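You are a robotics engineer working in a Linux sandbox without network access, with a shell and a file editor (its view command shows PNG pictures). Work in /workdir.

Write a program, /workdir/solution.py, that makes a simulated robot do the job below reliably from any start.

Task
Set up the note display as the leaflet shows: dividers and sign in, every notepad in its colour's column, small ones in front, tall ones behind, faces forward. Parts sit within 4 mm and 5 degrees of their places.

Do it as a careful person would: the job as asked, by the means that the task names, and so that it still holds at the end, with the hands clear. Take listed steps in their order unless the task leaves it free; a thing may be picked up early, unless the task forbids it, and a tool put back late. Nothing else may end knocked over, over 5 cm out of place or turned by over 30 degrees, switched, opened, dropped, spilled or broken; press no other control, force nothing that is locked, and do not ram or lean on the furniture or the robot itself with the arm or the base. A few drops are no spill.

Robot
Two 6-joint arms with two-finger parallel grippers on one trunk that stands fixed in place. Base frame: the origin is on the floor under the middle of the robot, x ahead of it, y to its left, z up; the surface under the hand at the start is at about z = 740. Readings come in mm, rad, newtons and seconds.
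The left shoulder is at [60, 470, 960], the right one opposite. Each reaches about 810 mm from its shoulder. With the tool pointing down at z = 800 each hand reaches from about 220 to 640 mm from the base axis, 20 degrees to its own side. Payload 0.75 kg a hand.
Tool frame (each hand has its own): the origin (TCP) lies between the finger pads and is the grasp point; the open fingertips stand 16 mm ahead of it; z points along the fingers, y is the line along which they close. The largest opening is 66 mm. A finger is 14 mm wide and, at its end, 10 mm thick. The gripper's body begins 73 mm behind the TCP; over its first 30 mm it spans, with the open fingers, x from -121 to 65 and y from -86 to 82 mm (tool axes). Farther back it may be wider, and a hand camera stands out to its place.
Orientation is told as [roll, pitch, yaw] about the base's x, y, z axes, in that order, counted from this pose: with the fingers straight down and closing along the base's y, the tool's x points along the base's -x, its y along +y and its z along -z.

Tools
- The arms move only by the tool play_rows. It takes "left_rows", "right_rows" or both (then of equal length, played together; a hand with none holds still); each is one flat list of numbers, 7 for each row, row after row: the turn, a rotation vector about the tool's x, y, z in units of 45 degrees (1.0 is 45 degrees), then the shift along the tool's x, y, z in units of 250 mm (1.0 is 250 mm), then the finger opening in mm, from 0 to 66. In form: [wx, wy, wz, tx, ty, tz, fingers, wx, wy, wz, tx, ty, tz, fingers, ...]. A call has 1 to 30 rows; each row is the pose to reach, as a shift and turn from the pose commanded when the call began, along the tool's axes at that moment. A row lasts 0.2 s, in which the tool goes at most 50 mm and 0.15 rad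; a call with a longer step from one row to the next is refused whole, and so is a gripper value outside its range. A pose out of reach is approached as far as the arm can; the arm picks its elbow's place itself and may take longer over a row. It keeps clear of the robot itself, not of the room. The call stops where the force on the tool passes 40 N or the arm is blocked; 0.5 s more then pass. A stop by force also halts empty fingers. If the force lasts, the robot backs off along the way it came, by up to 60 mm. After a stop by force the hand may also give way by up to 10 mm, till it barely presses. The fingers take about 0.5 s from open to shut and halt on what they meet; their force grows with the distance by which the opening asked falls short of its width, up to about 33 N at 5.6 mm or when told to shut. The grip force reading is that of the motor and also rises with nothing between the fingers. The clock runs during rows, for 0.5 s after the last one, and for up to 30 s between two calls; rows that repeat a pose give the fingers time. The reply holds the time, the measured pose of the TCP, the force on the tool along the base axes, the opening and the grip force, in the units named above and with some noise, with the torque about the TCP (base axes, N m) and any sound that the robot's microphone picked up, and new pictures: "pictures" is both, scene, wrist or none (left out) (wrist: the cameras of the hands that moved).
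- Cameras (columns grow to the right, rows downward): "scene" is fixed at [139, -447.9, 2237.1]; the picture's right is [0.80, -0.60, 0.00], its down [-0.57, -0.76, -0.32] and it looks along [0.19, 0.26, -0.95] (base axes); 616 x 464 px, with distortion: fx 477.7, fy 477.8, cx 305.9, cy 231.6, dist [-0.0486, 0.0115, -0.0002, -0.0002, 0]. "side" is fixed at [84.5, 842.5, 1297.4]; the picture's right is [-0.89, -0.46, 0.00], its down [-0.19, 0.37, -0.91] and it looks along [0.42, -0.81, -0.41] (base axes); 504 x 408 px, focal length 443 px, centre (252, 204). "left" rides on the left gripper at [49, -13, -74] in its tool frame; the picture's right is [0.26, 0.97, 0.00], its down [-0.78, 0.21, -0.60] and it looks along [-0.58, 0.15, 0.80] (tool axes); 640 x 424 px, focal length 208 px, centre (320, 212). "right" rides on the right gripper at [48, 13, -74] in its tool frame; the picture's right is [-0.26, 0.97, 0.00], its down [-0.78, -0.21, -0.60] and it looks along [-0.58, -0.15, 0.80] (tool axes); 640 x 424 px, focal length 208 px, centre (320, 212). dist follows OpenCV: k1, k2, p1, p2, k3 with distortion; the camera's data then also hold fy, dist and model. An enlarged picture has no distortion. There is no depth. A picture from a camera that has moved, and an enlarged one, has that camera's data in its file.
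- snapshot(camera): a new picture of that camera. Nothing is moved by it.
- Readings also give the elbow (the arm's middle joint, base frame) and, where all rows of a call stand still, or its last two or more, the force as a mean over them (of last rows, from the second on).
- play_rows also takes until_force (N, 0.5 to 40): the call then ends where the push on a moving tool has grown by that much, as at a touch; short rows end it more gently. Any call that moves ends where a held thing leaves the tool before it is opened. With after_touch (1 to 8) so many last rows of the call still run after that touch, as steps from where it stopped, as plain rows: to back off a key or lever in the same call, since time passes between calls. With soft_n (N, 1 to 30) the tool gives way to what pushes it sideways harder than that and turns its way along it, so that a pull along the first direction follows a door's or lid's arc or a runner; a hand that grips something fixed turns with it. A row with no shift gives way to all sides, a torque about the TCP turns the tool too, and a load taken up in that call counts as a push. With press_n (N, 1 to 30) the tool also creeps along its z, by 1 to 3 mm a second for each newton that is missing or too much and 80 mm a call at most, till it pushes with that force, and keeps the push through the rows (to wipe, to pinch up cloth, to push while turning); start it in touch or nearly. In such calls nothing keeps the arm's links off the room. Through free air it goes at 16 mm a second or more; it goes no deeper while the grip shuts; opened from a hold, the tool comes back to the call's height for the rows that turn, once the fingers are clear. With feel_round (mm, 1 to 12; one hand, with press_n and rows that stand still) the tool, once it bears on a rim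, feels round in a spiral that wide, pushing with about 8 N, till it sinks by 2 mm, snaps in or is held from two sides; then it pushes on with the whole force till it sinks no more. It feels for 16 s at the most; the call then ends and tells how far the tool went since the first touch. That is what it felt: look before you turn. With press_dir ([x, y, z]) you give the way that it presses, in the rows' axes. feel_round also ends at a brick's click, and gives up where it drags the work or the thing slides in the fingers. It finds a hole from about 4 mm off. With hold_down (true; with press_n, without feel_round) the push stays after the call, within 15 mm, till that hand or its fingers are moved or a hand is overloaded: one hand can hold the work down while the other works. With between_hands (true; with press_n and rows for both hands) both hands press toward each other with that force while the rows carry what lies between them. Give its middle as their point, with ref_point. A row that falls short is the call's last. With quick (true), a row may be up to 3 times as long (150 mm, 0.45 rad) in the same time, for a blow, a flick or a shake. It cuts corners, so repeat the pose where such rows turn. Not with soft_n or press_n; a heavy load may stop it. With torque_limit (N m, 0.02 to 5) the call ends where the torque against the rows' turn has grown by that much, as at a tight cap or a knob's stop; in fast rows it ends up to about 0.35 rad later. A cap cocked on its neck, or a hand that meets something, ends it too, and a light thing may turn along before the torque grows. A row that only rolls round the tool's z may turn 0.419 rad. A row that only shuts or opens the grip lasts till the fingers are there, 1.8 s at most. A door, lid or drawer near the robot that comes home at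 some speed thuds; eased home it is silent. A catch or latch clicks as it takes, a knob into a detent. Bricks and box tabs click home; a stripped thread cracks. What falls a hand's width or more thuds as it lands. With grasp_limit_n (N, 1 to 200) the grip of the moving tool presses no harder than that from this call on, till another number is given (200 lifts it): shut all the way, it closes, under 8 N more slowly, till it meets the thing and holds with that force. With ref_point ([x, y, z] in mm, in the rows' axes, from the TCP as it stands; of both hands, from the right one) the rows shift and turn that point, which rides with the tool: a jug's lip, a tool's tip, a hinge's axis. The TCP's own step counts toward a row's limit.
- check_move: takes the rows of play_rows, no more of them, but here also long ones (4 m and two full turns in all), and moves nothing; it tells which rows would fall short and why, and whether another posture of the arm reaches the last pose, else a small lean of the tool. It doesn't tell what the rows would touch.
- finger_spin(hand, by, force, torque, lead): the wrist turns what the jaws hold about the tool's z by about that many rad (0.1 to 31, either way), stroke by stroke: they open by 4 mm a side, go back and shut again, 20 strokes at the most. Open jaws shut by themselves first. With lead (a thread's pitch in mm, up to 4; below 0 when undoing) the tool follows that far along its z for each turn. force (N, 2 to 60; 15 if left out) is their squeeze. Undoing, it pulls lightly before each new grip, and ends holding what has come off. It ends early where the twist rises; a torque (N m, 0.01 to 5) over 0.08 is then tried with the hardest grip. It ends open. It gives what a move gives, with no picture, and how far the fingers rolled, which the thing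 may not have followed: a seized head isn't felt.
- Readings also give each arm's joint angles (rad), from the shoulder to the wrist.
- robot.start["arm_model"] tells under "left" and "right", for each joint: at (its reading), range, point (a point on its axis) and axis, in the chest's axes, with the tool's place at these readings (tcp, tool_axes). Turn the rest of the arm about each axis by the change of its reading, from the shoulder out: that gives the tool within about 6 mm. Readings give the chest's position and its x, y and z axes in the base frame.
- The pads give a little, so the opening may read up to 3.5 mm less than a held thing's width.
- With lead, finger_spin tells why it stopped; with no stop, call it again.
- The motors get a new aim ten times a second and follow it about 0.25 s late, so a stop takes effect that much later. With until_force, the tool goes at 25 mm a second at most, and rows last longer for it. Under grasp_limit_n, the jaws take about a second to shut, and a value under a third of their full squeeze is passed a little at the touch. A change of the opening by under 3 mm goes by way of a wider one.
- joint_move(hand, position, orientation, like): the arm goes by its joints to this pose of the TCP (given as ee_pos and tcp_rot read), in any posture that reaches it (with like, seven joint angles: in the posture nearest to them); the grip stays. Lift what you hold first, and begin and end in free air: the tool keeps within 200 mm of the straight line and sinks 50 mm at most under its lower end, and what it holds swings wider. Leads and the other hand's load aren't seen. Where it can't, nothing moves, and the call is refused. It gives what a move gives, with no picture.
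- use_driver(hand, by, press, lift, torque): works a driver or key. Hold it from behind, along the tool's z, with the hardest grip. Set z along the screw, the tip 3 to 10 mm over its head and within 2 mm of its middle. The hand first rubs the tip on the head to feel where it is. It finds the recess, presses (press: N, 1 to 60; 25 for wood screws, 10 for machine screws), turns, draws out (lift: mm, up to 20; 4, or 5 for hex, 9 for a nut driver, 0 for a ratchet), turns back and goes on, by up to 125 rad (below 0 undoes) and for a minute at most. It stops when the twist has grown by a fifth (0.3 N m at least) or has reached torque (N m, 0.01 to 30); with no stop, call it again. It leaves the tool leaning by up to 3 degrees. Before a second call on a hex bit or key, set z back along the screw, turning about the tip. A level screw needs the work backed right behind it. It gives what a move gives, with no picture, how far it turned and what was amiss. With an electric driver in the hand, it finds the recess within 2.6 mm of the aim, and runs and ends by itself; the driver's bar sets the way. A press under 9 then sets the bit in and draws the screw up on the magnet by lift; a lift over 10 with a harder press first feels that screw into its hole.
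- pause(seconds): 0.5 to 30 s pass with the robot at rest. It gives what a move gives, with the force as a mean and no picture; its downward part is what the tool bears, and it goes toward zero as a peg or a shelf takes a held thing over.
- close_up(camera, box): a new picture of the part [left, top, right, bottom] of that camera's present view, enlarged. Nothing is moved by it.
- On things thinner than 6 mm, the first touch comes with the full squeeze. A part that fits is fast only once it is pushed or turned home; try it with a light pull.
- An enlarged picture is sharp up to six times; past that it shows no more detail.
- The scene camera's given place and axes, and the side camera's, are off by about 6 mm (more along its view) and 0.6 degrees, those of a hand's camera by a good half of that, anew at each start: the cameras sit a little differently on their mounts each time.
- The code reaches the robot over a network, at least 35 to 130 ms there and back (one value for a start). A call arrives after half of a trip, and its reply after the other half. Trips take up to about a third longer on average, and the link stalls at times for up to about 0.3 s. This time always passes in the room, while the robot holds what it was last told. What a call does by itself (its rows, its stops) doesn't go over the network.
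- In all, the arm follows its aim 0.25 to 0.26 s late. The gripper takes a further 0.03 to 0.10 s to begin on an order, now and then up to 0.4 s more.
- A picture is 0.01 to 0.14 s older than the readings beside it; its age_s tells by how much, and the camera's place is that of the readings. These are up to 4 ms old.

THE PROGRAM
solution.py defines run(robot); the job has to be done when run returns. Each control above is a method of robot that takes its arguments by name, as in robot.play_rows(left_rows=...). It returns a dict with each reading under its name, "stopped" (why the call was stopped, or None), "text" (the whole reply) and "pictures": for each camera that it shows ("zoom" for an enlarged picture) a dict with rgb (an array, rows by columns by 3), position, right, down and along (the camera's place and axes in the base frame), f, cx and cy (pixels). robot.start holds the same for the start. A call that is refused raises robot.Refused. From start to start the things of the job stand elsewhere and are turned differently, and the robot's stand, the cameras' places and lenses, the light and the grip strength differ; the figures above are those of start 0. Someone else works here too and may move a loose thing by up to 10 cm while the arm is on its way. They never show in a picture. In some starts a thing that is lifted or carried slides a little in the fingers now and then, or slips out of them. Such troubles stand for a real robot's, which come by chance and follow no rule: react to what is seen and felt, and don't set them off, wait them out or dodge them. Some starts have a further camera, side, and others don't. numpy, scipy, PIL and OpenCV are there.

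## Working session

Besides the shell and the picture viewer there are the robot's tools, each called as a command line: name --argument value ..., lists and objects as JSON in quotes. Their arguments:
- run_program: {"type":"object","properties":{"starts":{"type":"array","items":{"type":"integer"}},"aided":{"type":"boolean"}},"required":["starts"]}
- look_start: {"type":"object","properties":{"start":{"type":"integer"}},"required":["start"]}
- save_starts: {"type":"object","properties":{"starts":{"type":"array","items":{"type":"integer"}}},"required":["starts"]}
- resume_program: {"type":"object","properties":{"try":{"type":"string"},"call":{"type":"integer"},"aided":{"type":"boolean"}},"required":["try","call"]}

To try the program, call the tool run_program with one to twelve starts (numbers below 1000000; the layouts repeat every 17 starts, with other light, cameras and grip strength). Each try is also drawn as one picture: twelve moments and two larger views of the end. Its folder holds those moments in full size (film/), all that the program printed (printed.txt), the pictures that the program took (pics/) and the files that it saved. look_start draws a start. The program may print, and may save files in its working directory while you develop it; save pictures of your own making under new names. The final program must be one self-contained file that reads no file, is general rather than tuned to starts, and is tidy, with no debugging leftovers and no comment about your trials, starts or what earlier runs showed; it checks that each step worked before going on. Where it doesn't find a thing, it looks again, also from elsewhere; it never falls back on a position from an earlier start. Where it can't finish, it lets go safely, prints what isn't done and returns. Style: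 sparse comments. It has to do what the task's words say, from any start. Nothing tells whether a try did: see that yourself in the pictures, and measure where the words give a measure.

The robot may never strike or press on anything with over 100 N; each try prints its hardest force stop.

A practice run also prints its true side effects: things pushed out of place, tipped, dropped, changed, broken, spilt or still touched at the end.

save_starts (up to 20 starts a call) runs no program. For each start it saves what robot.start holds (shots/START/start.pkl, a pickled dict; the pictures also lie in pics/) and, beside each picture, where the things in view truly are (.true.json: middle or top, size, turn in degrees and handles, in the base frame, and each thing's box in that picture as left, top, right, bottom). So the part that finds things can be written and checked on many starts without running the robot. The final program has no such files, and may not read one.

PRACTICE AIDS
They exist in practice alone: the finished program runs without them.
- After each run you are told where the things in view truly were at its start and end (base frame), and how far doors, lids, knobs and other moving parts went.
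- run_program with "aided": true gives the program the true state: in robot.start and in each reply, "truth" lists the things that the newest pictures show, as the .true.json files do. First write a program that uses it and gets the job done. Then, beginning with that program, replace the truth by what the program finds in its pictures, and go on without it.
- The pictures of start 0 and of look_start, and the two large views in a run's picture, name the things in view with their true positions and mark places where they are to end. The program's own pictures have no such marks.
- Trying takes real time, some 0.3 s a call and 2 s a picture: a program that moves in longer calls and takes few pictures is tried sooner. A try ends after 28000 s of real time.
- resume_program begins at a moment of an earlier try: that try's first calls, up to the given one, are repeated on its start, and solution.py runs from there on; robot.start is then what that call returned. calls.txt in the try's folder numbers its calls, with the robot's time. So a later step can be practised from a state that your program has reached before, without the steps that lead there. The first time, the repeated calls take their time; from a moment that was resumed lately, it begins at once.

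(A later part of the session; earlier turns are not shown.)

```bash
cd /workdir && cat src/f_world.py && cat src/h_job.py
```

```text
# ---------------------------------------------------------------- the table and what stands on it

class Part(Node):
    def __init__(self, kind, rack, x):
        super().__init__(shift(x, 0, 6), rack, SHAPES[kind])
        self.kind, self.rack, self.home, self.goal = kind, rack, self.T, None
        self.middle = (self.shape.lo + self.shape.hi) / 2
        self.missing, self.doubtful, self.tries, self.missed, self.trouble = False, False, 0, [], 'it is not in its place'

    def near(self, T, degrees, mm):
        """Whether the part's turn and its middle are so near to those of this pose."""
        M = inv(T) @ self.world()
        return norm(rotvec(M)) < degrees * DEG and norm(apply(M, self.middle) - self.middle) < mm

    def lying(self):
        return self.parent is None and bool(abs(self.T[2, 0]) > .8)

    def slots(self):
        return self.rack.T @ self.home, self.goal.world()

    def seated(self):
        return self.goal is not None and self.parent is self.goal and not self.doubtful and self.near(self.goal.world(), 3.5, 3.6)

    def lodge(self):
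        """Ties the part, as it lies, to its rack, to its place or to neither."""
        home, goal = self.slots()
        self.attach(self.rack if self.near(home, 3, 3) else self.goal if self.near(goal, 12, 20) else None)

    def __str__(self):
        return f'{self.colour} {self.kind} notepad' if self.kind in ROWS else self.kind


def corners(xs, ys, zs):
    return np.array(list(itertools.product(xs, ys, zs)), float)


def match_colours(samples):
    """The order of the four colours that suits these four samples best, whatever the colour of the light."""
    seen = np.log(np.array(samples, float) + 5) @ CHROMA
    meant = np.log([PAINT[c] for c in COLOURS]) @ CHROMA
    seen, meant = seen - seen.mean(0), meant - meant.mean(0)
    rated = sorted((-(seen * meant[list(p)]).sum() / (norm(seen) * norm(meant) + 1e-9), p) for p in itertools.permutations(range(4)))
    return [COLOURS[i] for i in rated[0][1]], -rated[0][0]


class World:
    def __init__(self, robot):
        self.robot = robot
        self.arms = self.left, self.right = Arm(robot, 'left'), Arm(robot, 'right')
        self.display = Node(np.eye(4), None, SHAPES['display'])
        self.racks, self.parts = [], []
        pads = [(kind, x) for kind, x in zip(np.repeat(['small', 'square', 'tall'], 2), range(-100, 101, 40))]
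        for name, content in (('pad rack', pads), ('pad rack', pads), ('divider rack', [('divider', x) for x in (-30, 0, 30)]),
                              ('sign rack', [('sign', 0)])):
            self.racks.append(Node(np.eye(4), None, SHAPES[name]))
            self.parts += [Part(str(kind), self.racks[-1], x) for kind, x in content]
        self.room = [Node(np.eye(4), self.display, shape) for shape in ROOM] + [Node(np.eye(4), None, STAND)]
        self.scene, self.first_clues = Node(np.eye(4)), []

    def other(self, arm):
        return self.left if arm is self.right else self.right

    def things(self):
        return [self.display] + self.racks + [part for part in self.parts if not part.missing]

    def group(self, root):
        return [node for node in self.things() if node.under(root)]

    def bodies(self):
        return self.things() + self.left.bodies + self.right.bodies

    def park_pose(self, arm):
        return shift(130, -200 * arm.side, 1100) @ turn(z=60 * arm.side) @ pose(DOWN)

    def scene_view(self):
        picture = self.robot.snapshot(camera='scene')['pictures']['scene']
        if not self.scene.T[:3, 3].any():
            self.scene.T = camera_pose(picture)
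        return View(picture, self.scene)

    def find(self, wide, root, view, xs, ys, yaws):
        """Finds a thing in a view; failing that, in new pictures of the patches around."""
        bodies = self.group(root)
        score, best = comb(view, root, bodies, xs, ys, yaws), root.T
        for dx, dy in ((0, 0), (0, 1), (0, -1), (-1, 0), (1, 0)):
            if score > .6:
                break
            at = np.add(xs, dx * 130), np.add(ys, dy * 130)
            again = close_view(self.robot, 'scene', wide, corners(at[0] + [-110, 110], at[1] + [-110, 110], (TABLE, TABLE + 120)))
            rating = comb(again, root, bodies, *at, yaws, count=8)
            if rating > score + .03:
                score, best, view = rating, root.T, again
        root.T = best
        if score < .42:
            raise Trouble('a rack or the display was not found')
        return view

    def survey(self):
        for arm in self.arms:
            if not any(arm.jump(raised(self.park_pose(arm), h)) for h in (0, 25, -25)):
                raise Trouble('the arms cannot be moved out of the view')
        wide = self.scene_view()

        def patch(xs, ys):
            return close_view(self.robot, 'scene', wide, corners(xs, ys, (TABLE, TABLE + 120)))

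        views = [self.find(wide, self.display, patch((320, 660), (-400, 120)), (380, 600), (-260, 20), range(-9, 10, 3))]
        x, y = self.display.T[:2, 3]
        left, right = patch((x - 210, x + 150), (y + 170, y + 500)), patch((x - 210, x + 180), (y - 530, y - 170))
        for rack, view, xs, ys, yaws in zip(self.racks, (left, right, right, left),
                                            ((-160, 60), (-160, 60), (-190, 150), (-160, 80)),
                                            ((220, 320), (-320, -220), (-490, -320), (320, 490)),
                                            (range(-12, 13, 3), range(-12, 13, 3), range(-142, -37, 4), range(45, 136, 3))):
            views.append(self.find(wide, rack, view, np.add(xs, x), np.add(ys, y), yaws))
        self.name_colours(views[1:3])
        for root in [self.display] + self.racks:
            eye, p = self.scene.T[:3, 3], root.T[:3, 3]
            root.T = shift(*(p + (p - eye) * (TABLE - p[2]) / (p[2] - eye[2]))) @ turn(z=rotvec(root.T)[2] / DEG)
        free = [(self.scene, spread(.7, (7, 7, 12)))] + [(root, spread((0, 0, 3), (20, 20, 0))) for root in [self.display] + self.racks]
        fit = Fit(list(dict.fromkeys(views)), self.things(), free).refine((5, 4, 3), 7.)
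        self.first_clues = [Clues(view, self.bodies() + self.room) for view in self.table_views()]
        trace('survey', fit.score, [round(fit.share(self.group(r)), 2) for r in [self.display] + self.racks], self.display.T[:3, 3], fit.d[:6], [p.colour for p in self.parts[:12]])  # dev

    def table_views(self):
        wide = self.scene_view()
        return [close_view(self.robot, 'scene', wide, apply(self.display.T, corners((-260, 170), (y - 210, y + 210), (0, 100))))
                for y in (-360, 0, 380)]

    def follow_rack(self, rack):
        """Finds a rack anew if it has been moved."""
        wide, T, bodies = self.scene_view(), rack.T, self.group(rack)
        view = close_view(self.robot, 'scene', wide, T[:3, 3] + corners((-220, 220), (-220, 220), (0, 120)))
        stayed = Fit([view], bodies, [(rack, spread((0, 0, 1), (3, 3, 0)))]).refine((4, 3)).score
        yaw = rotvec(T)[2] / DEG
        if stayed > .6 or comb(view, rack, bodies, *(T[:2, 3:4] + [-115, 115]), yaw + np.arange(-45, 46, 3)) < max(.5, stayed + .12):
            rack.T = T
        else:
            rack.T = shift(*rack.T[:2, 3], TABLE) @ turn(z=rotvec(rack.T)[2] / DEG)
            Fit([view], bodies, [(rack, spread((0, 0, 2), (6, 6, 0)))]).refine((5, 3))
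        trace('rack', stayed, deg(inv(T) @ rack.T))  # dev

    def review(self, views, parts):
        """Refits the parts that may have been knocked. One that isn't seen in its place is left in doubt."""
        for part in parts:
            T, bodies = part.T, self.things()
            if sum(len(Marks(view, bodies, 5., [part]).px) for view in views) < 40:
                continue
            stayed = Fit(views, bodies, [(part, spread(.6, .8))], [part]).refine((4, 3)).score
            part.T, knocked = T, 0.
            if stayed < .62:
                knocked = Fit(views, bodies, [(part, spread((2, 7, 2), 2, (0, 0, 12)))], [part]).search().score
                if knocked > max(.6, stayed + .2):
                    part.lodge()
                else:
                    part.T, part.doubtful = T, stayed < .35
            trace('  review', part, stayed, knocked, deg(inv(T) @ part.T) if part.parent else 'astray', part.doubtful)  # dev

    def locate(self, outline, clues, point, last):
        """Puts a missing part in the pose about this point that suits the clues best, and rates it."""
        part, found = outline.part, []
        starts = [T for T in part.slots() if norm(apply(T, part.middle) - point) < 90] + outline.poses(clues, self.things(), point)
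        for part.T in starts:
            fit = Fit([clue.view for clue in clues], self.things() + [part], [(part, spread(3, 3, part.middle))], [part]).search()
            found.append((fit.score + outline.cover(clues) + .2 * any(part.near(T, 3, 3) for T in part.slots()), len(found), part.T))
        rating, i, part.T = max(found)
        if part.kind == 'sign' and part.T[:3, 2] @ last[:3, 2] + part.T[:3, 1] @ last[:3, 1] < 0:
            part.T = part.T @ shift(*part.middle) @ turn(x=180) @ shift(*-part.middle)
        trace('  locate', part, [round(f[0], 2) for f in found], deg(part.T), [overlay('locate', c.view, self.things() + [part], [part]) for c in clues])  # dev
        return rating

    def assign(self, columns):
        """Gives each part its place and lists them in the leaflet's order."""
        order = []
        dividers = sorted((p for p in self.parts if p.kind == 'divider'), key=lambda p: -p.world()[1, 3])
        for part, y in zip(dividers, (PITCH, 0, -PITCH)):
            part.goal = Node(shift(-.6, y, 10.2) @ turn(z=-90), self.display)
            order.append(part)
        for kind, (x, z) in ROWS.items():
            for k, colour in enumerate(columns):
                part = next(p for p in self.parts if (p.kind, p.colour) == (kind, colour))
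                part.goal = Node(shift(x, (1.5 - k) * PITCH - .3 * np.sign(1.5 - k) * (k in (0, 3)), z), self.display)
                order.append(part)
        self.parts[-1].goal = Node(shift(77.3, 0, 154.8), self.display)
        return order + self.parts[-1:]

    def name_colours(self, views):
        for kind in ROWS:
            pads, samples = [p for p in self.parts if p.kind == kind], []
            for pad in pads:
                view, top = views[self.racks.index(pad.rack)], BLOCKS[kind]
                spots = np.vstack([corners((-3, -1), range(-32, 33, 4), [top]), corners([-4.7], range(-32, 33, 8), range(25, int(top), 5))])
                px = view.pixel(apply(pad.world(), spots))
                depth, body, solid, normal = cast(self.scene.T[:3, 3], view.rays(px), self.group(pad.rack))
                rgb = view.colours(px[(body == self.group(pad.rack).index(pad)) & (solid == 0)] if (solid == 0).sum() > 9 else px)
                samples.append(np.median(rgb[np.argsort(-rgb.max(1))[:max(8, len(rgb) // 2)]], 0))
            colours, rating = match_colours(samples)
            trace('colours', kind, colours, rating)  # dev
            for pad, colour in zip(pads, colours):
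                pad.colour = colour

    def calibrate(self, arm):
        """Finds from the fingers in its pictures how the hand's camera sits on its mount."""
        doubt = spread(.6, 4.)
        for opening in (66, 24):
            if arm.grip != opening:
                arm.squeeze(opening)
            view = arm.view()
            fit = Fit([view], arm.bodies, [(arm.camera, doubt)]).search()
            fit.views = [view, arm.view(apply(arm.tool.T, corners((-15, 15), (-opening / 2 - 18, opening / 2 + 18), (-20, 22))))]
            doubt = fit.refine((3, 3)).spread_of(arm.camera) * 1.5
            trace('mount', arm.hand, fit.score, deg(arm.camera.T), overlay('mount', fit.views[1], arm.bodies))  # dev
        for opening in (0, 8, 0, 8, 0):
            arm.squeeze(opening)
            arm.empty_force += arm.force / 3 * (opening == 0)
            trace('empty', arm.force, arm.opening)  # dev

    def align(self, arm, fixed, close):
        """Takes a hand's pictures and fits its pose to the things that stand still, if need be within a wider spread."""
        views, T, doubt, found = [arm.view()], arm.tool.T, arm.doubt(), []
        for L in (doubt, widened(doubt, spread(1.5, 5)), widened(doubt, spread(3, 10))):
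            arm.tool.T = T
            fit = Fit(views[:1], self.bodies(), [(arm.tool, L)], fixed)
            fit.search() if found or norm(L[:3]) > 2 * DEG else fit.refine((7, 4), 7.)
            if close is not None:
                fit.views = views = views[:1] + (views[1:] or [arm.view(close())])
                fit.refine((5, 3), 7.)
            found.append((fit.score - .04 * len(found), len(found), fit))
            if fit.score > .66:
                break
        if len(found) > 1: trace('  wider', arm.hand, [round(f[2].score, 2) for f in found])  # dev
        arm.tool.T = T
        return max(found)[2]

    def look(self, arms, part=None, doubt=None, close=None, starts=()):
        """Fits the hands' true poses, the racks and, within its spread of doubt about these starts, one part to new pictures."""
        before, state = [arm.tool.T for arm in arms], state_of(self)  # dev
        fixed = [node for node in self.things() if node is not part and not any(node is arm.held for arm in self.arms)]
        hands, bodies = [self.align(arm, fixed, close) for arm in arms], self.bodies()
        views, loose = [view for fit in hands for view in fit.views], [(part, doubt)] if part else []
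        frames = [fit.free[0] for fit in hands] + [(rack, spread((0, 0, .3), (.8, .8, 0))) for rack in self.racks]
        d = np.concatenate([fit.d for fit in hands] + [np.zeros(3 * len(self.racks))])
        scenery = Fit(views, bodies, frames, fixed)
        scenery.set(d)
        if part:
            own = best_fit(views, bodies, part, doubt, list(starts) or [part.T])
            d, part.T = np.r_[d, own.d], own.rest[0]
        scenery.set(scenery.d * 0)
        fit = Fit(views, bodies, frames + loose, self.things())
        fit.set(d)
        fit.refine((3,))
        fit.good = all(fit.share(fixed, arm.camera) > .48 for arm in arms)
        for arm, T in zip(arms, before):  # dev
            trace('  look', arm.hand, fit.share(fixed, arm.camera), deg(inv(T) @ arm.tool.T), [(round(fit.share([n], arm.camera), 2), deg(inv(fit.rest[-1]) @ n.T).round(1).tolist(), truth_error(n)) for n, L in loose], overlay(arm.hand, hands[arms.index(arm)].views[-1], self.bodies(), self.things()))  # dev
        remember(self, views, state, fit.free)  # dev
        if fit.good:
            for arm in arms:
                arm.learn(fit.spread_of(arm.tool))
        else:
            fit.set(fit.d * 0)
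        return fit

    def still_view(self, arm, points):
        """A close view of these points whose camera has been fitted to it, as a list that is empty if that failed."""
        fit = self.look([arm], close=lambda: points)
< truncated lines 267-385 >
...      raise Trouble(f'the {part} is not where it was')
            change = gap(before, inv(arm.tool.T) @ goal())
            arm.line(goal(clear + 9))
            if norm(change[3:]) < 3 and norm(change[:3]) < 2 * DEG:
                break
        across = np.abs(goal()[:3, 1]) ** 2
        arm.settle(goal(clear + 9), (0, 0, 16), 3 - 1.5 * across, 1.5, 2)
        arm.line(goal(2), step=12)
        arm.settle(goal(), (0, 0, 10), 1.4 - .6 * across, .8, 4)
        if grasp.across and not arm.line(goal(-4), step=4, touching=True):
            raise Trouble(f'the hand was stopped at the {part}')

    def seize(self, part, grasp):
        arm, T = grasp.arm, grasp.T
        if not arm.shut_on(grasp.thick):
            trace('MISSED', part, arm.opening, arm.force, deg(inv(part.world() @ T) @ arm.tool.T))  # dev
            raise Trouble(f'the fingers did not shut on the {part} as they should')
        trace('CLOSED', part, arm.opening, arm.force, deg(inv(part.world() @ T) @ arm.tool.T))  # dev
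        off = untwist(inv(part.world() @ T) @ arm.tool.T) * [0, 1, 0, 1, 0, 1]
        part.parent, part.T, arm.held = arm.tool, inv(grasp.T @ twist(off)), part

    def pick(self, part, grasp):
        """Takes the part and draws it straight out of its slot, or away from what it leans on."""
        arm, racked = grasp.arm, part.parent is part.rack
        self.make_way(arm, part.world() @ grasp.T, arm.tool.T)
        doubt = spread((.3, 1.5, .7), (1, .7, .3)) if racked else spread(1, 1, part.shape.hi[2] / 2 * UP)
        part.missed.append(grasp)
        self.close_in([arm], part, grasp, grasp.entry, doubt)
        self.seize(part, grasp)
        part.missed.pop()
        arm.retreat = shift(*grasp.exit) @ arm.tool.T
        within = (.7, 1.2, 5) if part.kind in ROWS else (1.2, .7, 5)
        for height in (11, 24, 45) if racked else ():
            def goal():
                return raised(part.rack.T @ part.home, height) @ inv(part.T)

            arm.line(goal(), step=4)
            if height == 11:
                self.look_at_held([arm])
            if height < 45:
                arm.settle(goal(), part.T[:3, 3], within, 1., 3, touching=height < 20)
        if not racked:
            arm.line(arm.retreat, step=5, touching=True)
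        self.look_at_held([arm])

    def pass_on(self, part, give, take, spot):
        giver, taker = give.arm, take.arm
        self.make_way(giver, spot @ give.T)
        self.travel(giver, spot @ inv(part.T))
        self.watch(taker, apply(spot, (0, 0, part.shape.hi[2] / 2)), spot[:3, 0], giver.ghost_at(giver.q))
        self.look_at_held([giver, taker], moved=True)
        self.check_grasp(give, part)
        self.close_in([taker, giver], part, take, -(part.world() @ take.T)[:3, 2],
                      spread((.3, .7, .7), (.5, .4, .7), give.T[:3, 3]))
        self.seize(part, take)
        giver.held, giver.retreat, taker.retreat = None, giver.tool.T @ shift(z=-75), None
        giver.squeeze(give.opening + 6)
        giver.withdraw(15)

    def put(self, part, grasp):
        """Lowers the part past one rim after the other, looking before each, and lets it go."""
        arm, E, (first, last) = grasp.arm, grasp.ending, MOUTHS[part.kind]
        arms, G = [arm, self.world.other(arm)], part.goal.world()
        stages = rims(part, grasp)

        def goal(height, offset=np.eye(4)):
            return G @ shift(z=height - E[2, 3]) @ offset @ E @ inv(part.T)

        def height(y=0):
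            return apply(inv(G) @ part.world(), (0, y, 0))[2]

        def point(y):
            return apply(part.T, (0, y, 0))

        def descend(to, offset, y, within, degrees):
            arm.nudge(goal(to, offset), point(y), within, degrees, touching=True)
            trace('  DOWN', to, height(y), deg(inv(G) @ part.world()))  # dev
            return height(y) < to + 3.5

        self.make_way(arm, goal(0), arm.tool.T)
        self.travel(arm, shift(-2) @ goal(first + 24, stages[0][1]))
        arm.retreat = arm.tool.T
        self.watch(arms[1], raised(G, first)[:3, 3], G[:3, 0], arm.ghost_at(arm.q) + arm.ghost_at(arm.posture(goal(0))))
        self.look_at_held(arms, -40, moved=True)
        self.check_grasp(grasp, part)
        for k, (rim, offset, y, within, degrees) in enumerate(stages):
            way_down = shift(-2.8) if part.kind in ROWS and rim == last else np.eye(4)
            for attempt in range(6):
                if height(y) > rim + 9:
                    if k > 0:
                        arm.settle(goal(height(y), way_down @ offset), point(y), np.add(within, (2, .5, 9)), 1.5, 2, touching=True)
                    arm.line(goal(rim + 5, way_down @ offset), step=8, touching=k > 0)
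                if height(y) < rim + 16:
                    arm.settle(goal(rim + 4, offset), point(y), within, degrees, 2, touching=k > 0)
                    self.look_at_held(arms, -25, 45)
                    arm.settle(goal(rim + 4, offset), point(y), within, degrees, 4, touching=k > 0)
                    if descend(rim - 7, offset, y, within, degrees):
                        break
                self.look_at_held(arms, -25, 45, moved=True)
                trace('BLOCKED', part.kind, k, rim, height(y), deg(inv(G) @ part.world()))  # dev
                if abs(height(y) - rim - 1) < 4:
                    descend(rim - 7, offset, y, within, degrees)
                    if height(y) < rim - 3:
                        self.look_at_held(arms, -25, 45, moved=True)
                        trace('SLID IN', height(y))  # dev
                if height(y) < rim - 3:
                    break
                arm.line(goal(max(rim, height(y)) + 5, offset), step=8, touching=True)
            else:
                raise Trouble(f'the {part} does not go in')
        for attempt in range(3):
            descend(E[2, 3], np.eye(4), 0, (1, 1, 2), .7)
            self.look_at_held(arms, 0, moved=attempt > 0)
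            if height() < min(E[2, 3] + 5 + 2.5 * attempt, last - 3):
                break
        else:
            raise Trouble(f'the {part} does not go in')
        trace('RELEASE', deg(inv(G) @ part.world()))  # dev
        arm.held, arm.retreat = None, raised(arm.tool.T, 45)
        part.parent, part.T = part.goal, np.eye(4)
        arm.squeeze(grasp.parting)
        arm.withdraw(12)
        fit = self.world.look(arms, part, spread((1, 3, 1), (1.5, 1.5, 3)), around(part, 0))
        trace('PLACED', part, fit.share([part]), deg(part.T))  # dev
        if fit.share([part]) < .55 or not part.seated():
            raise Trouble(f'the {part} does not stand right')

    def carry(self, part):
        grasps, spots = self.planner.plan(part)
        if grasps and grasps[0].arm.held is None:
            self.pick(part, grasps[0])
            if grasps[0].across:
                if not self.show(grasps[0].arm):
                    raise Trouble(f'the {part} slipped out of the fingers')
                grasps, spots = self.planner.plan(part)
        if grasps is None:
            raise Trouble(f'no grasp found for the {part}')
        for give, take, spot in zip(grasps, grasps[1:], spots):
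            self.pass_on(part, give, take, spot)
        self.put(part, grasps[-1])

    def show(self, arm):
        """Holds a part up for the other hand to see, and tells whether it is still there."""
        part, other = arm.held, self.world.other(arm)
        tilt = (55, 25, 40)[part.tries % 3] * arm.side
        T = shift(self.world.display.T[0, 3] - 110, -30 * arm.side, 1060) @ turn(x=tilt) @ turn(z=90 * arm.side) @ pose(DOWN)
        self.make_way(arm, T, arm.tool.T)
        self.travel(arm, T)
        self.watch(other, apply(part.world(), part.middle), part.world()[:3, 0], arm.ghost_at(arm.q))
        try:
            self.look_at_held([arm, other], moved=True)
        except Lost:
            if arm.opening > 2 or arm.force > 1.15 * arm.empty_force:
                raise
            arm.held = None
        return arm.held is part

    def survey_place(self, point, stuffs):
        """Clues from up to four sides of a place, by the hands' cameras."""
        world, clues = self.world, []
        for arm in sorted(world.arms, key=lambda a: -norm(a.joints.shoulder - point)):
            self.make_way(arm, shift(*point), arm.tool.T)
            for normal in ((1, 0, -.6), (0, arm.side, -.6)):
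                try:
                    self.watch(arm, point, normal / norm(normal), world.other(arm).bodies)
                except Trouble:
                    continue
                clues += [Clues(view, world.bodies() + world.room, stuffs)
                          for view in world.still_view(arm, point + corners((-90, 90), (-90, 90), (-30, 90)))]
        return clues

    def seek(self, part, last):
        """Finds a part that isn't where it should be: in the patches of its colours on the table, or in one of its slots."""
        world, outline = self.world, Outline(part)
        part.missing |= any(part.parent is arm.tool for arm in world.arms)
        self.park()
        if part.parent is part.rack:
            world.follow_rack(part.rack)
        part.missing, part.parent, part.T = True, None, last
        overview = [Clues(view, world.bodies() + world.room, outline.stuffs, before)
                    for view, before in zip(world.table_views(), world.first_clues)]
        places = [spot for clue in overview for spot in clue.spots()] + [
            (2000 if norm(gap(T, last)[3:]) < 120 else 300, apply(T, part.middle)) for T in part.slots()] + [(400, np.r_[last[:2, 3], TABLE])]
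        tried, best = [], (.85, None, [])
        trace('SEEK', part, last[:3, 3], [(round(a), p.round().tolist()) for a, p in sorted(places, key=lambda place: -place[0])[:6]])  # dev
        for area, point in sorted(places, key=lambda place: -place[0]):
            if len(tried) < 5 and best[0] < 1.1 and all(norm(point - other) > 60 for other in tried):
                tried.append(point)
                clues = self.survey_place(point, outline.stuffs)
                world.review([clue.view for clue in clues], [p for p in world.parts if not p.missing and p.near(shift(*point), 360, 200)])
                clues += [clue for clue in overview if clue.view.inside(clue.view.pixel(point), 30)]
                if clues:
                    best = max(best, (world.locate(outline, clues, point, last), part.T), key=lambda b: b[0])
        if best[1] is None:
            raise Trouble(f'the {part} was not found')
        part.missing, part.T = False, best[1]
        part.lodge()
        trace('FOUND', part, best[0], 'rack' if part.parent is part.rack else 'goal' if part.parent is part.goal else 'astray', deg(part.world()), truth_error(part))  # dev

    def recover(self, part):
        """Frees the hands, and finds out where the part is."""
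        for arm in sorted(self.world.arms, key=lambda a: a.held is part):
            arm.withdraw()
        last = part.world()
        if not any(arm.held is part and self.show(arm) for arm in self.world.arms):
            self.seek(part, last)
        part.doubtful = False

    def lay_down(self, arm):
        """Sets what the hand holds on a free patch of the table."""
        part, options = arm.held, []
        for x, y, tilt in itertools.product((-165, -130), range(-160, 161, 40), (0, 25, 50, -25)):
            T = shift(*self.world.display.T[:2, 3] + (x, y), 0) @ turn(x=tilt * arm.side) @ turn(z=90 * arm.side) @ pose(DOWN)
            T = raised(T, TABLE + 2 - apply(T @ part.T, part.shape.probes)[:, 2].min())
            room = min(clearance(arm.ghost(T, 20), self.planner.obstacles(part)),
                       clearance([Node(T @ part.T, None, part.shape)], self.world.things()[:1] + self.world.racks))
            options.append((room - 100 * (arm.best_posture(T) is None), len(options), T))
        T = max(options)[2]
        self.make_way(arm, T, arm.tool.T)
        self.travel(arm, raised(T, 50))
        arm.line(T, step=8, touching=True)
        part.attach(None)
        arm.held, arm.retreat = None, raised(T, 60)
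        arm.withdraw()

    def do(self, part):
        """Works on one part till it is seated or has had all its tries."""
        while part.tries < TRIES and not part.seated():
            part.tries += 1
            try:
                if part.doubtful:
                    self.recover(part)
                if not part.seated():
                    self.carry(part)
            except (Trouble, ValueError, self.world.robot.Refused) as trouble:
                part.doubtful, part.trouble = True, trouble
                if not isinstance(trouble, Trouble): trace('TROUBLE!', __import__('traceback').format_exc())  # dev
                trace('TROUBLE', trouble, [(a.force, a.opening) for a in self.world.arms], part.world()[:3, 3], 'call', TRUTH['n'])  # dev
        self.free_hands()
        trace('clock', self.world.robot.pause(seconds=.5)['clock'], 'cpu', time.process_time(), 'call', TRUTH['n'])  # dev

    def free_hands(self):
        for arm in sorted(self.world.arms, key=lambda a: a.held is not None):
            arm.least_force = -np.inf
            arm.withdraw()
            if arm.held:
                self.lay_down(arm)

    def view_display(self, arm, point):
        D = self.world.display.T
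        self.make_way(arm, D)
        self.watch(arm, apply(D, point), D[:3, 0], self.world.other(arm).bodies)

    def check(self):
        """Looks the display over with both hands."""
        world, views = self.world, []
        for arm in world.arms:
            self.view_display(arm, (0, -70 * arm.side, 190))
            views += world.still_view(arm, apply(world.display.T, corners((-60, 80), (20 * arm.side, -180 * arm.side), (30, 240))))
        trace('CHECK', [overlay('check', v, world.things(), world.things()) for v in views])  # dev
        world.review(views, [part for part in world.parts if part.seated()])

    def run(self):
        world, readings = self.world, []
        world.survey()
        for arm in world.arms:
            world.calibrate(arm)
        for arm in world.arms:
            self.view_display(arm, (-76, -40 * arm.side, 17))
            readings.append(world.read_labels(arm))
            self.rest(arm)
        order = world.assign(max(readings, key=lambda r: r[1])[0])

        def due():
            return next((part for part in order if part.tries < TRIES and not part.seated()), None)

        try:
            while due():
                self.do(due())
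                if not due():
                    self.check()
        finally:
            for arm in world.arms:
                self.rest(arm)


def run(robot):
    robot = Spy(robot)  # dev
    job = Job(robot)
    try:
        job.run()
    except (Trouble, robot.Refused) as trouble:
        print('Stopped:', trouble)
        trace('STOPPED', trouble)  # dev
    for part in job.world.parts:
        if not part.seated():
            print(f'Not done: the {part} ({part.trouble})')
    dump()  # dev
```

```bash
cd /workdir && cat src/g_plan.py && cat src/b_model.py
```

```text
# ---------------------------------------------------------------- choosing the grasps

class Grasp:
    """The tool's pose in a part's frame, and the part's thickness there."""

    def __init__(self, arm, T, thick, cost=0.):
        self.arm, self.T, self.thick, self.cost = arm, T, thick, cost
        self.opening, self.parting = min(66, thick + (14 if thick < 2 else 11)), thick + 8
        self.entry = self.exit = self.ending = None
        self.across = abs(T[0, 1]) < .5

    def like(self, other):
        return self.arm is other.arm and norm(gap(self.T, other.T) * WEIGHTS) < 50


def pinch(arm, tip, tilt, roll, thick, cost, lean=0.):
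    """A grasp across the part's thickness; above 0 its tilt points the fingers along the part's y."""
    T = shift(*tip) @ turn(y=lean) @ turn(x=tilt) @ turn(z=roll) @ pose(DOWN) @ shift(z=-16)
    return Grasp(arm, T, thick, cost)


def header_pinch(arm, part, y, tilt, roll, cost, depth=18):
    (x0, z0), (x1, top) = HEADERS[part.kind]
    slope = (x1 - x0) / (top - z0)
    z = max(BLOCKS[part.kind] + 6 + 4 * abs(np.sin(tilt * DEG)), top - 8 - depth * np.cos(tilt * DEG))
    return pinch(arm, (x0 + slope * (z - z0), y, z), tilt, roll, .5, cost, slope / DEG)


def usual_grasps(arm, part):
    """Grasps from above and from the arm's own side."""
    side, found = arm.side, []
    if part.kind == 'divider':
        for tilt, (y, z) in itertools.product(range(15, 56, 5), ((8, 77), (-12, 63), (-30, 52))):
            found.append(pinch(arm, (0, y, z), tilt, 90, 4.8, (8 - y) / 80))
    elif part.kind == 'sign':
        for tilt, y in itertools.product(range(10, 61, 10), (0, 25, 50)):
            found.append(pinch(arm, (0, -side * y, 60), side * tilt, side * 90, 4., 0))
    else:
        for tilt, y in itertools.product(range(0, 61, 10), (-10, 0, 10, 20)):
            found += [header_pinch(arm, part, -side * y, side * tilt, side * roll, .5 * (roll < 0))
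                      for roll in ((90, -90) if tilt <= 20 else (90,))]
        for tilt, y in itertools.product(range(20, 61, 10), (8, 16, 22)):
            found.append(pinch(arm, (0, -side * y, BLOCKS[part.kind] - 17), side * tilt, side * 90, 9.3, .1))
    for grasp in found:
        grasp.cost += .5 * (np.arccos(-grasp.T[2, 2]) / (60 * DEG)) ** 2 + .4 * (grasp.T[1, 3] / (.7 * part.shape.hi[1])) ** 2
    return found


def odd_grasps(arm, part):
    """Grasps from all round."""
    plate, found = part.shape.solids[0], []
    middle, rims = plate.points.mean(0), plate.planes[np.abs(plate.planes[:, 0]) < .5]
    for tilt in range(0, 360, 20):
        across, way = turn(x=tilt)[:3, 1], -turn(x=tilt)[:3, 2]
        for offset in np.abs((plate.points - middle) @ across).max() * np.array([-.55, 0, .55]):
            start, slope = middle + offset * across, rims[:, :3] @ way
            tip = start + way * (22 - ((rims[:, :3] @ start + rims[:, 3])[slope < -1e-6] / slope[slope < -1e-6]).min())
            if (rims[:, :3] @ tip + rims[:, 3]).max() < -8:
                cost = .8 + (norm(tip - middle) / 60) ** 2
                found += [pinch(arm, tip, tilt, roll, 2 * plate.points[:, 0].max() + .1, cost) for roll in (90, -90)]
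    if part.kind in ROWS:
        found += [header_pinch(arm, part, y, tilt, roll, 1.2 + (18 - depth) / 15, depth)
                  for (y, depth), tilt, roll in itertools.product(((-20, 18), (0, 18), (20, 18), (-12, 3), (12, 3)), range(-60, 61, 20), (90, -90))]
    return found


def from_above(part, tip, heading, lean=0.):
    """The tool's pose, in a lying part's frame, with the fingertips at this point and pointing down."""
    down = aimed(np.array([-np.sign(part.world()[2, 0]), 0, 0]), UP, (0, 0, 0))
    return shift(*tip) @ turn(x=heading) @ turn(z=lean) @ down @ shift(z=-TIP - abs(lean) / 8)


def flat_grasps(arm, part):
    """For a part on its face or back: from above, across a place that is narrow enough."""
    spans = {'small': [((1.2, y, 26.3), 0, 51.7) for y in (-12, 12)],
             'divider': [((-2.4 * np.sign(part.world()[2, 0]), -53.8, 24.8), 18.3, 55.5)]}.get(part.kind, [])
    return [Grasp(arm, from_above(part, tip, heading, lean) @ turn(z=roll), width, 1 + abs(lean) / 9)
            for (tip, heading, width), lean, roll in itertools.product(spans, (0, -18, 18), (0, 180))]


def tight(room, wanted=9.):
    return np.inf if room < -2.5 else 6 * (max(0, wanted - room) / wanted) ** 2 + 8 * (room < 0)


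class Planner:
    def __init__(self, world):
        self.world = world

    def obstacles(self, part):
        return [node for node in self.world.things() if node is not part] + self.world.room

    def cost(self, grasp, part, W, lift, opening):
        """How awkward it is to hold the part so at this pose and straight above it."""
        arm, T = grasp.arm, W @ grasp.T
        stretch = max(arm.joints.stretch(raised(T, h)) for h in (0, lift))
        if stretch > 605:
            return np.inf
        hand, table = arm.ghost(T, opening), self.world.room[:1]
        if clearance(hand[1:], table, 0) < -1.5:
            return np.inf
        room = min(clearance(hand, [node for node in self.obstacles(part) if node not in table], 10),
                   clearance(hand[:1], table, 10) - 3, clearance(hand[:1], [Node(W, None, part.shape)], 10) + 6)
        return tight(room) + .5 * (max(0, stretch - 555) / 20) ** 2

    def strain(self, grasp, W, lift):
        """How near the arm comes to a straight elbow or wrist, at this pose of the part and straight above it."""
        postures = [grasp.arm.best_posture(raised(W @ grasp.T, h)) for h in (0, lift)]
        if any(q is None for q in postures) or postures[0][4] * postures[1][4] < 0 and abs(postures[0][3]) < 1.2:
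            return np.inf
        return max(8 * max(0, 1 - abs(q[4]) / .35) ** 2 + 12 * max(0, 1 - (q[2] - .2) / .8) ** 2 for q in postures)

    def picking(self, grasp, part):
        """The cost of taking the part so where it is. Sets the ways in and out."""
        W, arm, lift = part.world(), grasp.arm, 70 if 9 < grasp.thick < 10 else 50
        cost = self.cost(grasp, part, W, lift, grasp.opening)
        if np.isfinite(cost):
            cost += self.strain(grasp, W, lift) + 3 * sum(grasp.like(other) for other in part.missed)
        grasp.entry, grasp.exit = UP, 45 * UP
        if part.parent is part.rack or not np.isfinite(cost):
            return cost
        T, obstacles = W @ grasp.T, self.obstacles(part)
        back = -T[:3, 2]
        ways = [way / norm(way) for way in (UP, back, UP + back, W[:3, 2], W[:3, 0] + UP, UP - W[:3, 0]) if way[2] > .1]
        rooms = [min(clearance(arm.ghost(shift(*way * d) @ T, grasp.opening), obstacles, 10) for d in (15, 32, 55))
                 if abs(way @ T[:3, 1]) < .1 and way @ back > .4 and arm.best_posture(shift(*way * 60) @ T) is not None else -9 for way in ways]
        grasp.entry, cost = ways[np.argmax(rooms)], cost + tight(max(rooms)) / 2
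        options = []
        for way in ways:
            rooms = []
            while len(rooms) < 11 and (len(rooms) < 4 or rooms[-1] < 9):
                M = shift(*way * 11 * (len(rooms) + 1))
                rooms.append(clearance(arm.ghost(M @ T, grasp.thick) + [Node(M @ W, None, part.shape)], obstacles, 10))
            far = arm.joints.stretch(M @ T) > 605
            options.append((max(0, -min(rooms)) + .3 * max(0, 5 - rooms[-1]) + 1 - way[2] + 5 * far, len(options), M[:3, 3]))
        grasp.exit = min(options)[2]
        return cost + min(options)[0]

    def putting(self, grasp, part):
        """The least cost of letting go at the part's place. Sets the part's pose for it, in the place's frame."""
        options, lift = [], MOUTHS[part.kind][0] + 10
        most = {'tall': 2, 'square': 3.5, 'small': 4.5}.get(part.kind, 0)
        for height, lean, cost in ((1.5, 0, 0), (4, 0, .4), (2.5, .55, .6), (7, 0, 1.2), (4, 1, 1.6), (7, .55, 1.8), (7, 1, 2.4)):
            if not options or min(options)[0] > cost:
                E = shift(z=height) @ turn(y=-lean * most)
                options.append((cost + self.cost(grasp, part, part.goal.world() @ E, lift, grasp.parting), len(options), E))
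        cost, i, grasp.ending = min(options)
        return cost + self.strain(grasp, part.goal.world() @ grasp.ending, lift) if np.isfinite(cost) else cost

    def meeting(self, part, give, take):
        """The cost of passing the part on between these grasps, and its pose for that."""
        a, b = give.arm.ghost(give.T, give.opening + 6), take.arm.ghost(take.T, take.opening + 6)
        cost = tight(clearance(a, b, 24) - 6, 18.)
        if not np.isfinite(cost):
            return cost, None
        left, right = (g.T[:3, 2] for g in sorted((give, take), key=lambda g: g.arm.side))
        level, options = inv(aimed(-left - right, right - left, (0, 0, 0))), []
        if norm(rotvec(level)) < 21 * DEG:
            level = np.eye(4)
        for x, y, z, roll, pitch in itertools.product((-135, -100), (-60, -20, 20), (245, 285), (0, -20, 20), (0, -30, 30)):
            W = (shift(self.world.display.T[0, 3] + x, y, TABLE + z) @ turn(x=roll) @ turn(y=pitch) @ level
                 @ shift(*-(give.T + take.T)[:3, 3] / 2))
            stretch = max(g.arm.joints.stretch(W @ g.T) for g in (give, take))
            extra = (max(0, stretch - 520) / 30) ** 2 + .3 * (z > 245) + .1 * (x < -100) + .7 * bool(roll) + .7 * bool(pitch)
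            options.append((extra, len(options), W))
        best = np.inf, None
        for extra, i, W in sorted(options)[:40:1 if level[2, 2] > .999 else 2]:
            if cost + extra >= best[0]:
                break
            extra += sum(max(self.strain(g, W @ g.T @ shift(z=z) @ inv(g.T), 0) for z in (0, -55)) for g in (give, take))
            bodies = [Node(W, None, part.shape)] + [n for g in (give, take) for n in g.arm.ghost(W @ g.T, g.opening)]
            if cost + extra < best[0] and clearance(bodies, self.obstacles(part)) > 20:
                best = cost + extra, W
        return best

    def chain(self, part, grasps, held):
        """The cheapest run of grasps from picking to putting. The costs are only worked out where they may matter."""
        own = np.array([g.cost for g in grasps])
        first, last, known = np.where(np.arange(len(own)) > 0, np.inf, 0) if held else own.copy(), 0 * own, {}
        ways, tips, sides = (np.array(v) for v in zip(*((g.T[:3, 2], apply(g.T, (0, 0, 8)), g.arm.side) for g in grasps)))
        angle = np.arccos(np.clip(ways @ ways.T, -1, 1)) / DEG
        links = np.where((sides[:, None] != sides) & (np.abs(angle - 105) < 56) & (norm(tips[:, None] - tips, axis=2) > 20),
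                         3 + own + (np.maximum(0, np.abs(angle - 100) - 25) / 25) ** 2, np.inf)
        last[[g.across or apply(g.T, (0, 0, -60))[2] < .75 * part.shape.hi[2] for g in grasps]] = np.inf
        last[(np.abs(tips + 8 * ways) > part.shape.hi - 4)[:, 1:].any(1)] = np.inf
        links[:, [g.across for g in grasps]] = np.inf
        for _ in range(3000):
            to_go = [last]
            for _ in range(3):
                to_go.append((links + to_go[-1]).min(1))
            passes, i = divmod((first + to_go).argmin(), len(own))
            total, run = first[i] + to_go[passes][i], [i]
            if total > 40:
                break
            for k in reversed(range(passes)):
                run.append((links[run[-1]] + to_go[k]).argmin())
            if not held and ('pick', i) not in known:
                first[i] += known.setdefault(('pick', i), self.picking(grasps[i], part))
            elif ('put', run[-1]) not in known:
                last[run[-1]] += known.setdefault(('put', run[-1]), self.putting(grasps[run[-1]], part))
            else:
                new = next(((a, b) for a, b in zip(run, run[1:]) if ('pass', a, b) not in known), None)
                if new is None:
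                    return total, [grasps[k] for k in run], [known['pass', a, b][1] for a, b in zip(run, run[1:])]
                links[new] += known.setdefault(('pass', *new), self.meeting(part, *(grasps[k] for k in new)))[0]
        return np.inf, None, None

    def plan(self, part):
        """The grasps to take the part through, from the present one if it is held, and its poses for passing it on."""
        held = [Grasp(arm, inv(part.T), arm.opening + .3) for arm in self.world.arms if arm.held is part]
        grasps, best = held + [g for arm in self.world.arms for g in usual_grasps(arm, part)], (np.inf,)
        if part.parent is not None:
            best = self.chain(part, grasps, held)
        if best[0] > 13:
            kinds = [odd_grasps] + [flat_grasps] * part.lying()
            grasps += [g for kind in kinds for arm in self.world.arms for g in kind(arm, part)]
            best = min(best, self.chain(part, grasps, held), key=lambda b: b[0])
        if not np.isfinite(best[0]):
            return None, None
        trace('PLAN', part, best[0], *[describe(g) for g in best[1]], deg(best[1][-1].ending)[[1, 5]], *[W[:3, 3] for W in best[2]])  # dev
        return best[1:]

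    def post(self, arm, target, normal, busy):
        """A pose from which this hand's camera sees a face at the target well, clear of the busy bodies."""
        options, obstacles = [], self.obstacles(None) + busy
        for heading, dip, distance in itertools.product(range(5, 66, 15), range(25, 56, 10), (240, 290, 340, 400)):
            frame = turn(z=heading * arm.side) @ turn(y=dip)
            T = shift(*target) @ frame @ shift(-distance) @ turn(y=14 - 90) @ pose(DOWN) @ shift(-48, 0, 74)
            cost = 4 * (1 - abs(frame[:3, 0] @ normal)) ** 2 + distance / 300 + (max(0, arm.joints.stretch(T) - 540) / 30) ** 2
            options.append((cost + norm(gap(arm.tool.T, T) * WEIGHTS) / 2000, len(options), T))
        best = np.inf, None
        for cost, i, T in sorted(options):
            if cost >= best[0]:
                break
            q = arm.best_posture(T)
            if q is not None:
                cost += tight(clearance(arm.ghost_at(q), obstacles, 60) - 20, 40.) + 3 * max(0, 1 - q[4] / .35)
                best = min(best, (cost, T), key=lambda o: o[0])
        trace('  post', arm.hand, best[0], target, best[1][:3, 3] if best[1] is not None else None)  # dev
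        if best[1] is None:
            raise Trouble('no place found to watch from')
        return best[1]

    def route(self, arm, T):
        """Postures that take the hand, with what it holds, through free air to this pose."""
        goal = arm.best_posture(T)
        if goal is None:
            goal = arm.joints.limited(arm.posture(T))
            if norm(gap(arm.true_pose(goal), T) * WEIGHTS) > 15:
                raise Trouble('the place is out of reach')
        obstacles = self.obstacles(arm.held) + self.world.other(arm).bodies
        ends = [(q, clearance(arm.ghost_at(q), obstacles)) for q in (arm.q, goal)]

        def spare(q):
            wanted = min(22, *(room - 2 + 50 * np.abs(q - end).max() for end, room in ends))
            return clearance(arm.ghost_at(q), obstacles) - wanted

        def weakest(stops, bound):
            """The least room to spare on the way through these postures, with the leg and the posture that have it."""
            worst = np.inf, 0, stops[0]
            for leg, (a, b) in enumerate(zip(stops, stops[1:])):
                steps = np.linspace(a, b, int(np.abs(b - a).max() / .035) + 3)
                for q in steps[np.argsort(np.arange(len(steps)) % 4, kind='stable')]:
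                    worst = min(worst, (spare(q), leg, q), key=lambda w: w[0])
                    if worst[0] <= bound:
                        return worst
            return worst

        def lifted(q, height):
            T = raised(arm.true_pose(q), height)
            out = apply(T, arm.joints.wrist) - arm.joints.shoulder
            return arm.joints.limited(arm.posture(shift(*(-out[:2] * max(0, norm(out) - 585) / norm(out[:2]) * 1.1)) @ T, q))

        def choose(options, best):
            for stops in options:
                if best[0] < 0:
                    best = max(best, (*weakest(stops, best[0]), stops), key=lambda b: b[0])
            return best

        best = choose(([arm.q] + [lifted(q, h) for q, h in ((arm.q, up), (goal, down)) if h] + [goal]
                       for up, down in ((0, 0), (0, 40), (40, 40), (90, 40), (40, 90), (100, 100), (150, 100), (100, 150))), (-np.inf,))
        first = best[0]  # dev
        for repair in range(8):
            least, leg, q, stops = best
            if least >= 0:
                break
            ways = [UP, UP + [-1, 0, 0], [-1, 0, 0], UP + [0, 1, 0], UP + [0, -1, 0], [0, 1, 0], [0, -1, 0], UP + [1, 0, 0]]
            vias = (arm.joints.displaced(q, np.multiply(way, far)) for far in (15, 35, 70, 120, 180) for way in ways)
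            legs = choose(([stops[leg], via, stops[leg + 1]] for via in vias if spare(via) >= 0), (least + .5, 0, q, None))[3]
            if legs is None:
                break
            best = choose([stops[:leg] + legs + stops[leg + 2:]], (-np.inf,))
        trace('  route', arm.hand, first, repair, best[0], len(best[3]), np.array([e[1] for e in ends]))  # dev
        if best[0] < -4 and clearance(arm.ghost_at(best[2]), obstacles) < 8:
            raise Trouble('no free way found')
        return arm.swing(*best[3][1:])


# ---------------------------------------------------------------- the things
# A part's frame: origin in the middle of its lower edge, x through it (its face looks along -x), z up.

TABLE = 740.
PITCH = 88.1
TIP = 17.4
ROWS = {'tall': (29.8, 50.), 'square': (-10.2, 30.), 'small': (-50.2, 10.)}
# The top of the paper, and x and z of the header card's lower and upper edge.
BLOCKS = {'tall': 101.6, 'square': 76.7, 'small': 51.7}
HEADERS = {'tall': ((5.1, 103.8), (5.1, 132.1)), 'square': ((1, 79), (2.6, 100.2)), 'small': ((1, 54.1), (2.6, 75.3))}
# The heights above its place at which a part's lower edge meets the first and the last rim on its way down.
MOUTHS = {'tall': (70, 19), 'square': (70, 19), 'small': (60, 19.3), 'divider': (83.4, 21.5), 'sign': (17.3, 17.3)}
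COLOURS = ('yellow', 'blue', 'green', 'pink')


def display_shape():
    inner, outer = 173.2, 179.4
    solids = [box((-76, -69.7), (-outer, outer), (0, 31.7), 'case'), box((68, 74.3), (-outer, outer), (0, 172.1), 'case'),
              box((-69.7, 68), (-inner, inner), (0, 10.2), 'floor'), box((79.9, 85), (-106.8, 106.8), (144.2, 172.1), 'case'),
              box((-76.3, -76), (-inner, inner), (5, 28.7), 'label', False)]
    wall = ((-69.7, 0), (-69.7, 39.5), (20.4, 91.4), (68, 107), (68, 0))
    for k in (-1, 1):
        solids.append(Solid([(x, k * y, z) for x, z in wall for y in (inner, outer)], 'case'))
        solids.append(box((74.3, 79.9), (k * 101, k * 106.8), (144.2, 172.1), 'case'))
    for c in range(4):
        y = (inner - c * PITCH, inner - c * PITCH - 82.1)
        for x, h in (((-69.7, -56.8), 29.3), ((-43.7, -16.8), 49.1), ((-3.7, 23.2), 69), ((36.3, 68), 93.6)):
            solids.append(box(x, y, (10.2, h), 'case'))
        solids += [box((-16.8, -3.7), y, (10.2, 29.8), 'floor'), box((23.2, 36.3), y, (10.2, 49.9), 'floor')]
    return Shape(solids)


def pad_shape(kind):
    return Shape([box((-4.55, 4.55), (-38, 38), (1, BLOCKS[kind]), 'paper'),
                  Solid([(x + d, y, z) for x, z in HEADERS[kind] for d in (-.2, .2) for y in (-39.7, 39.7)], 'white'),
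                  box((4.55, 4.6), (-38, 38), (.2 * BLOCKS[kind], BLOCKS[kind]), 'white', False)])


def finger_shape(k):
    blade = [(x, k * y, 16) for x in (-5, 5) for y in (-.1, 1.7)] + [(x, k * y, -36) for x in (-23, 16) for y in (5, 27)]
    root = [(x, k * y, z) for z, xs, ys in ((-34, (-25, 20), (3.5, 26)), (-45, (-31, 27), (4, 29)), (-74, (-31, 28), (6, 29)))
            for x in xs for y in ys]
    return Shape([Solid(blade, 'finger'), Solid(root, 'mask', False)])


SHAPES = {kind: pad_shape(kind) for kind in ROWS}
SHAPES.update({
    'display': display_shape(),
    'divider': Shape([Solid([(x, y, z) for x in (-2.4, 2.4) for y, z in
                             ((-68.2, 0), (-68.2, 45.1), (11.1, 104.1), (67.6, 116.7), (67.6, 0))], 'white')]),
    'sign': Shape([box((-2, 2), (-99.6, 99.6), (0, 84.2), 'white'), box((-2.1, -2), (-99.6, 99.6), (0, 84.2), 'print', False)]),
    'pad rack': Shape([box((-117.9, 122.2), (-47.9, 47.9), (0, 23.3), 'rack')]
                      + [box((x - 7, x + 7), (-41.6, 41.6), (22.3, 23.35), 'hole') for x in range(-100, 101, 40)]),
    'divider rack': Shape([box((-42.9, 42.9), (-76, 79), (0, 21), 'rack')]),
    'sign rack': Shape([box((-24.9, 24.9), (-109.9, 109.9), (0, 19.3), 'rack')]),
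})

# What a finger touches with is thicker at the tip than what the camera sees of it.
REACHING = {k: Shape(finger_shape(k).solids + [box((-7, 7), (0, 9.3 * k), (-2, TIP), 'mask')]) for k in (-1, 1)}
STAND = Shape([box((-200, 205), (-600, 600), (700, 850), 'mask')], 40.)
LINK = Shape([box((-38, 38), (-38, 38), (-20, 320), 'mask', False)], 8.)

# The table top, the wall and the leaflet, in the display's frame.
ROOM = [Shape([solid], 40.) for solid in (
    box((-225, 450), (-540, 900), (-30, 0), 'wood'), box((-600, 450), (-600, -545), (0, 700), 'mask'),
    Solid([(x, y, z) for x, z in ((130, 0), (280, 330), (320, 0)) for y in (170, 740)], 'mask'))]


def hand_shape(side):
    """The gripper's body in the tool frame: rail, motor, wrist, the large block with its bracket and the camera."""
    return Shape([box(x, y, z, 'mask', False) for x, y, z in (
        ((-22, 17), (-77, 77), (-99, -74)), ((-39, 28), (-40, 40), (-130, -92)), ((-35, 35), (-32, 32), (-225, -130)),
        ((-122, -69), (-27, 27), (-135, -85)), ((-69, -39), (-22, 22), (-125, -92)),
        ((37, 63), (side * 13 - 10, side * 13 + 10), (-87, -61)))])
```

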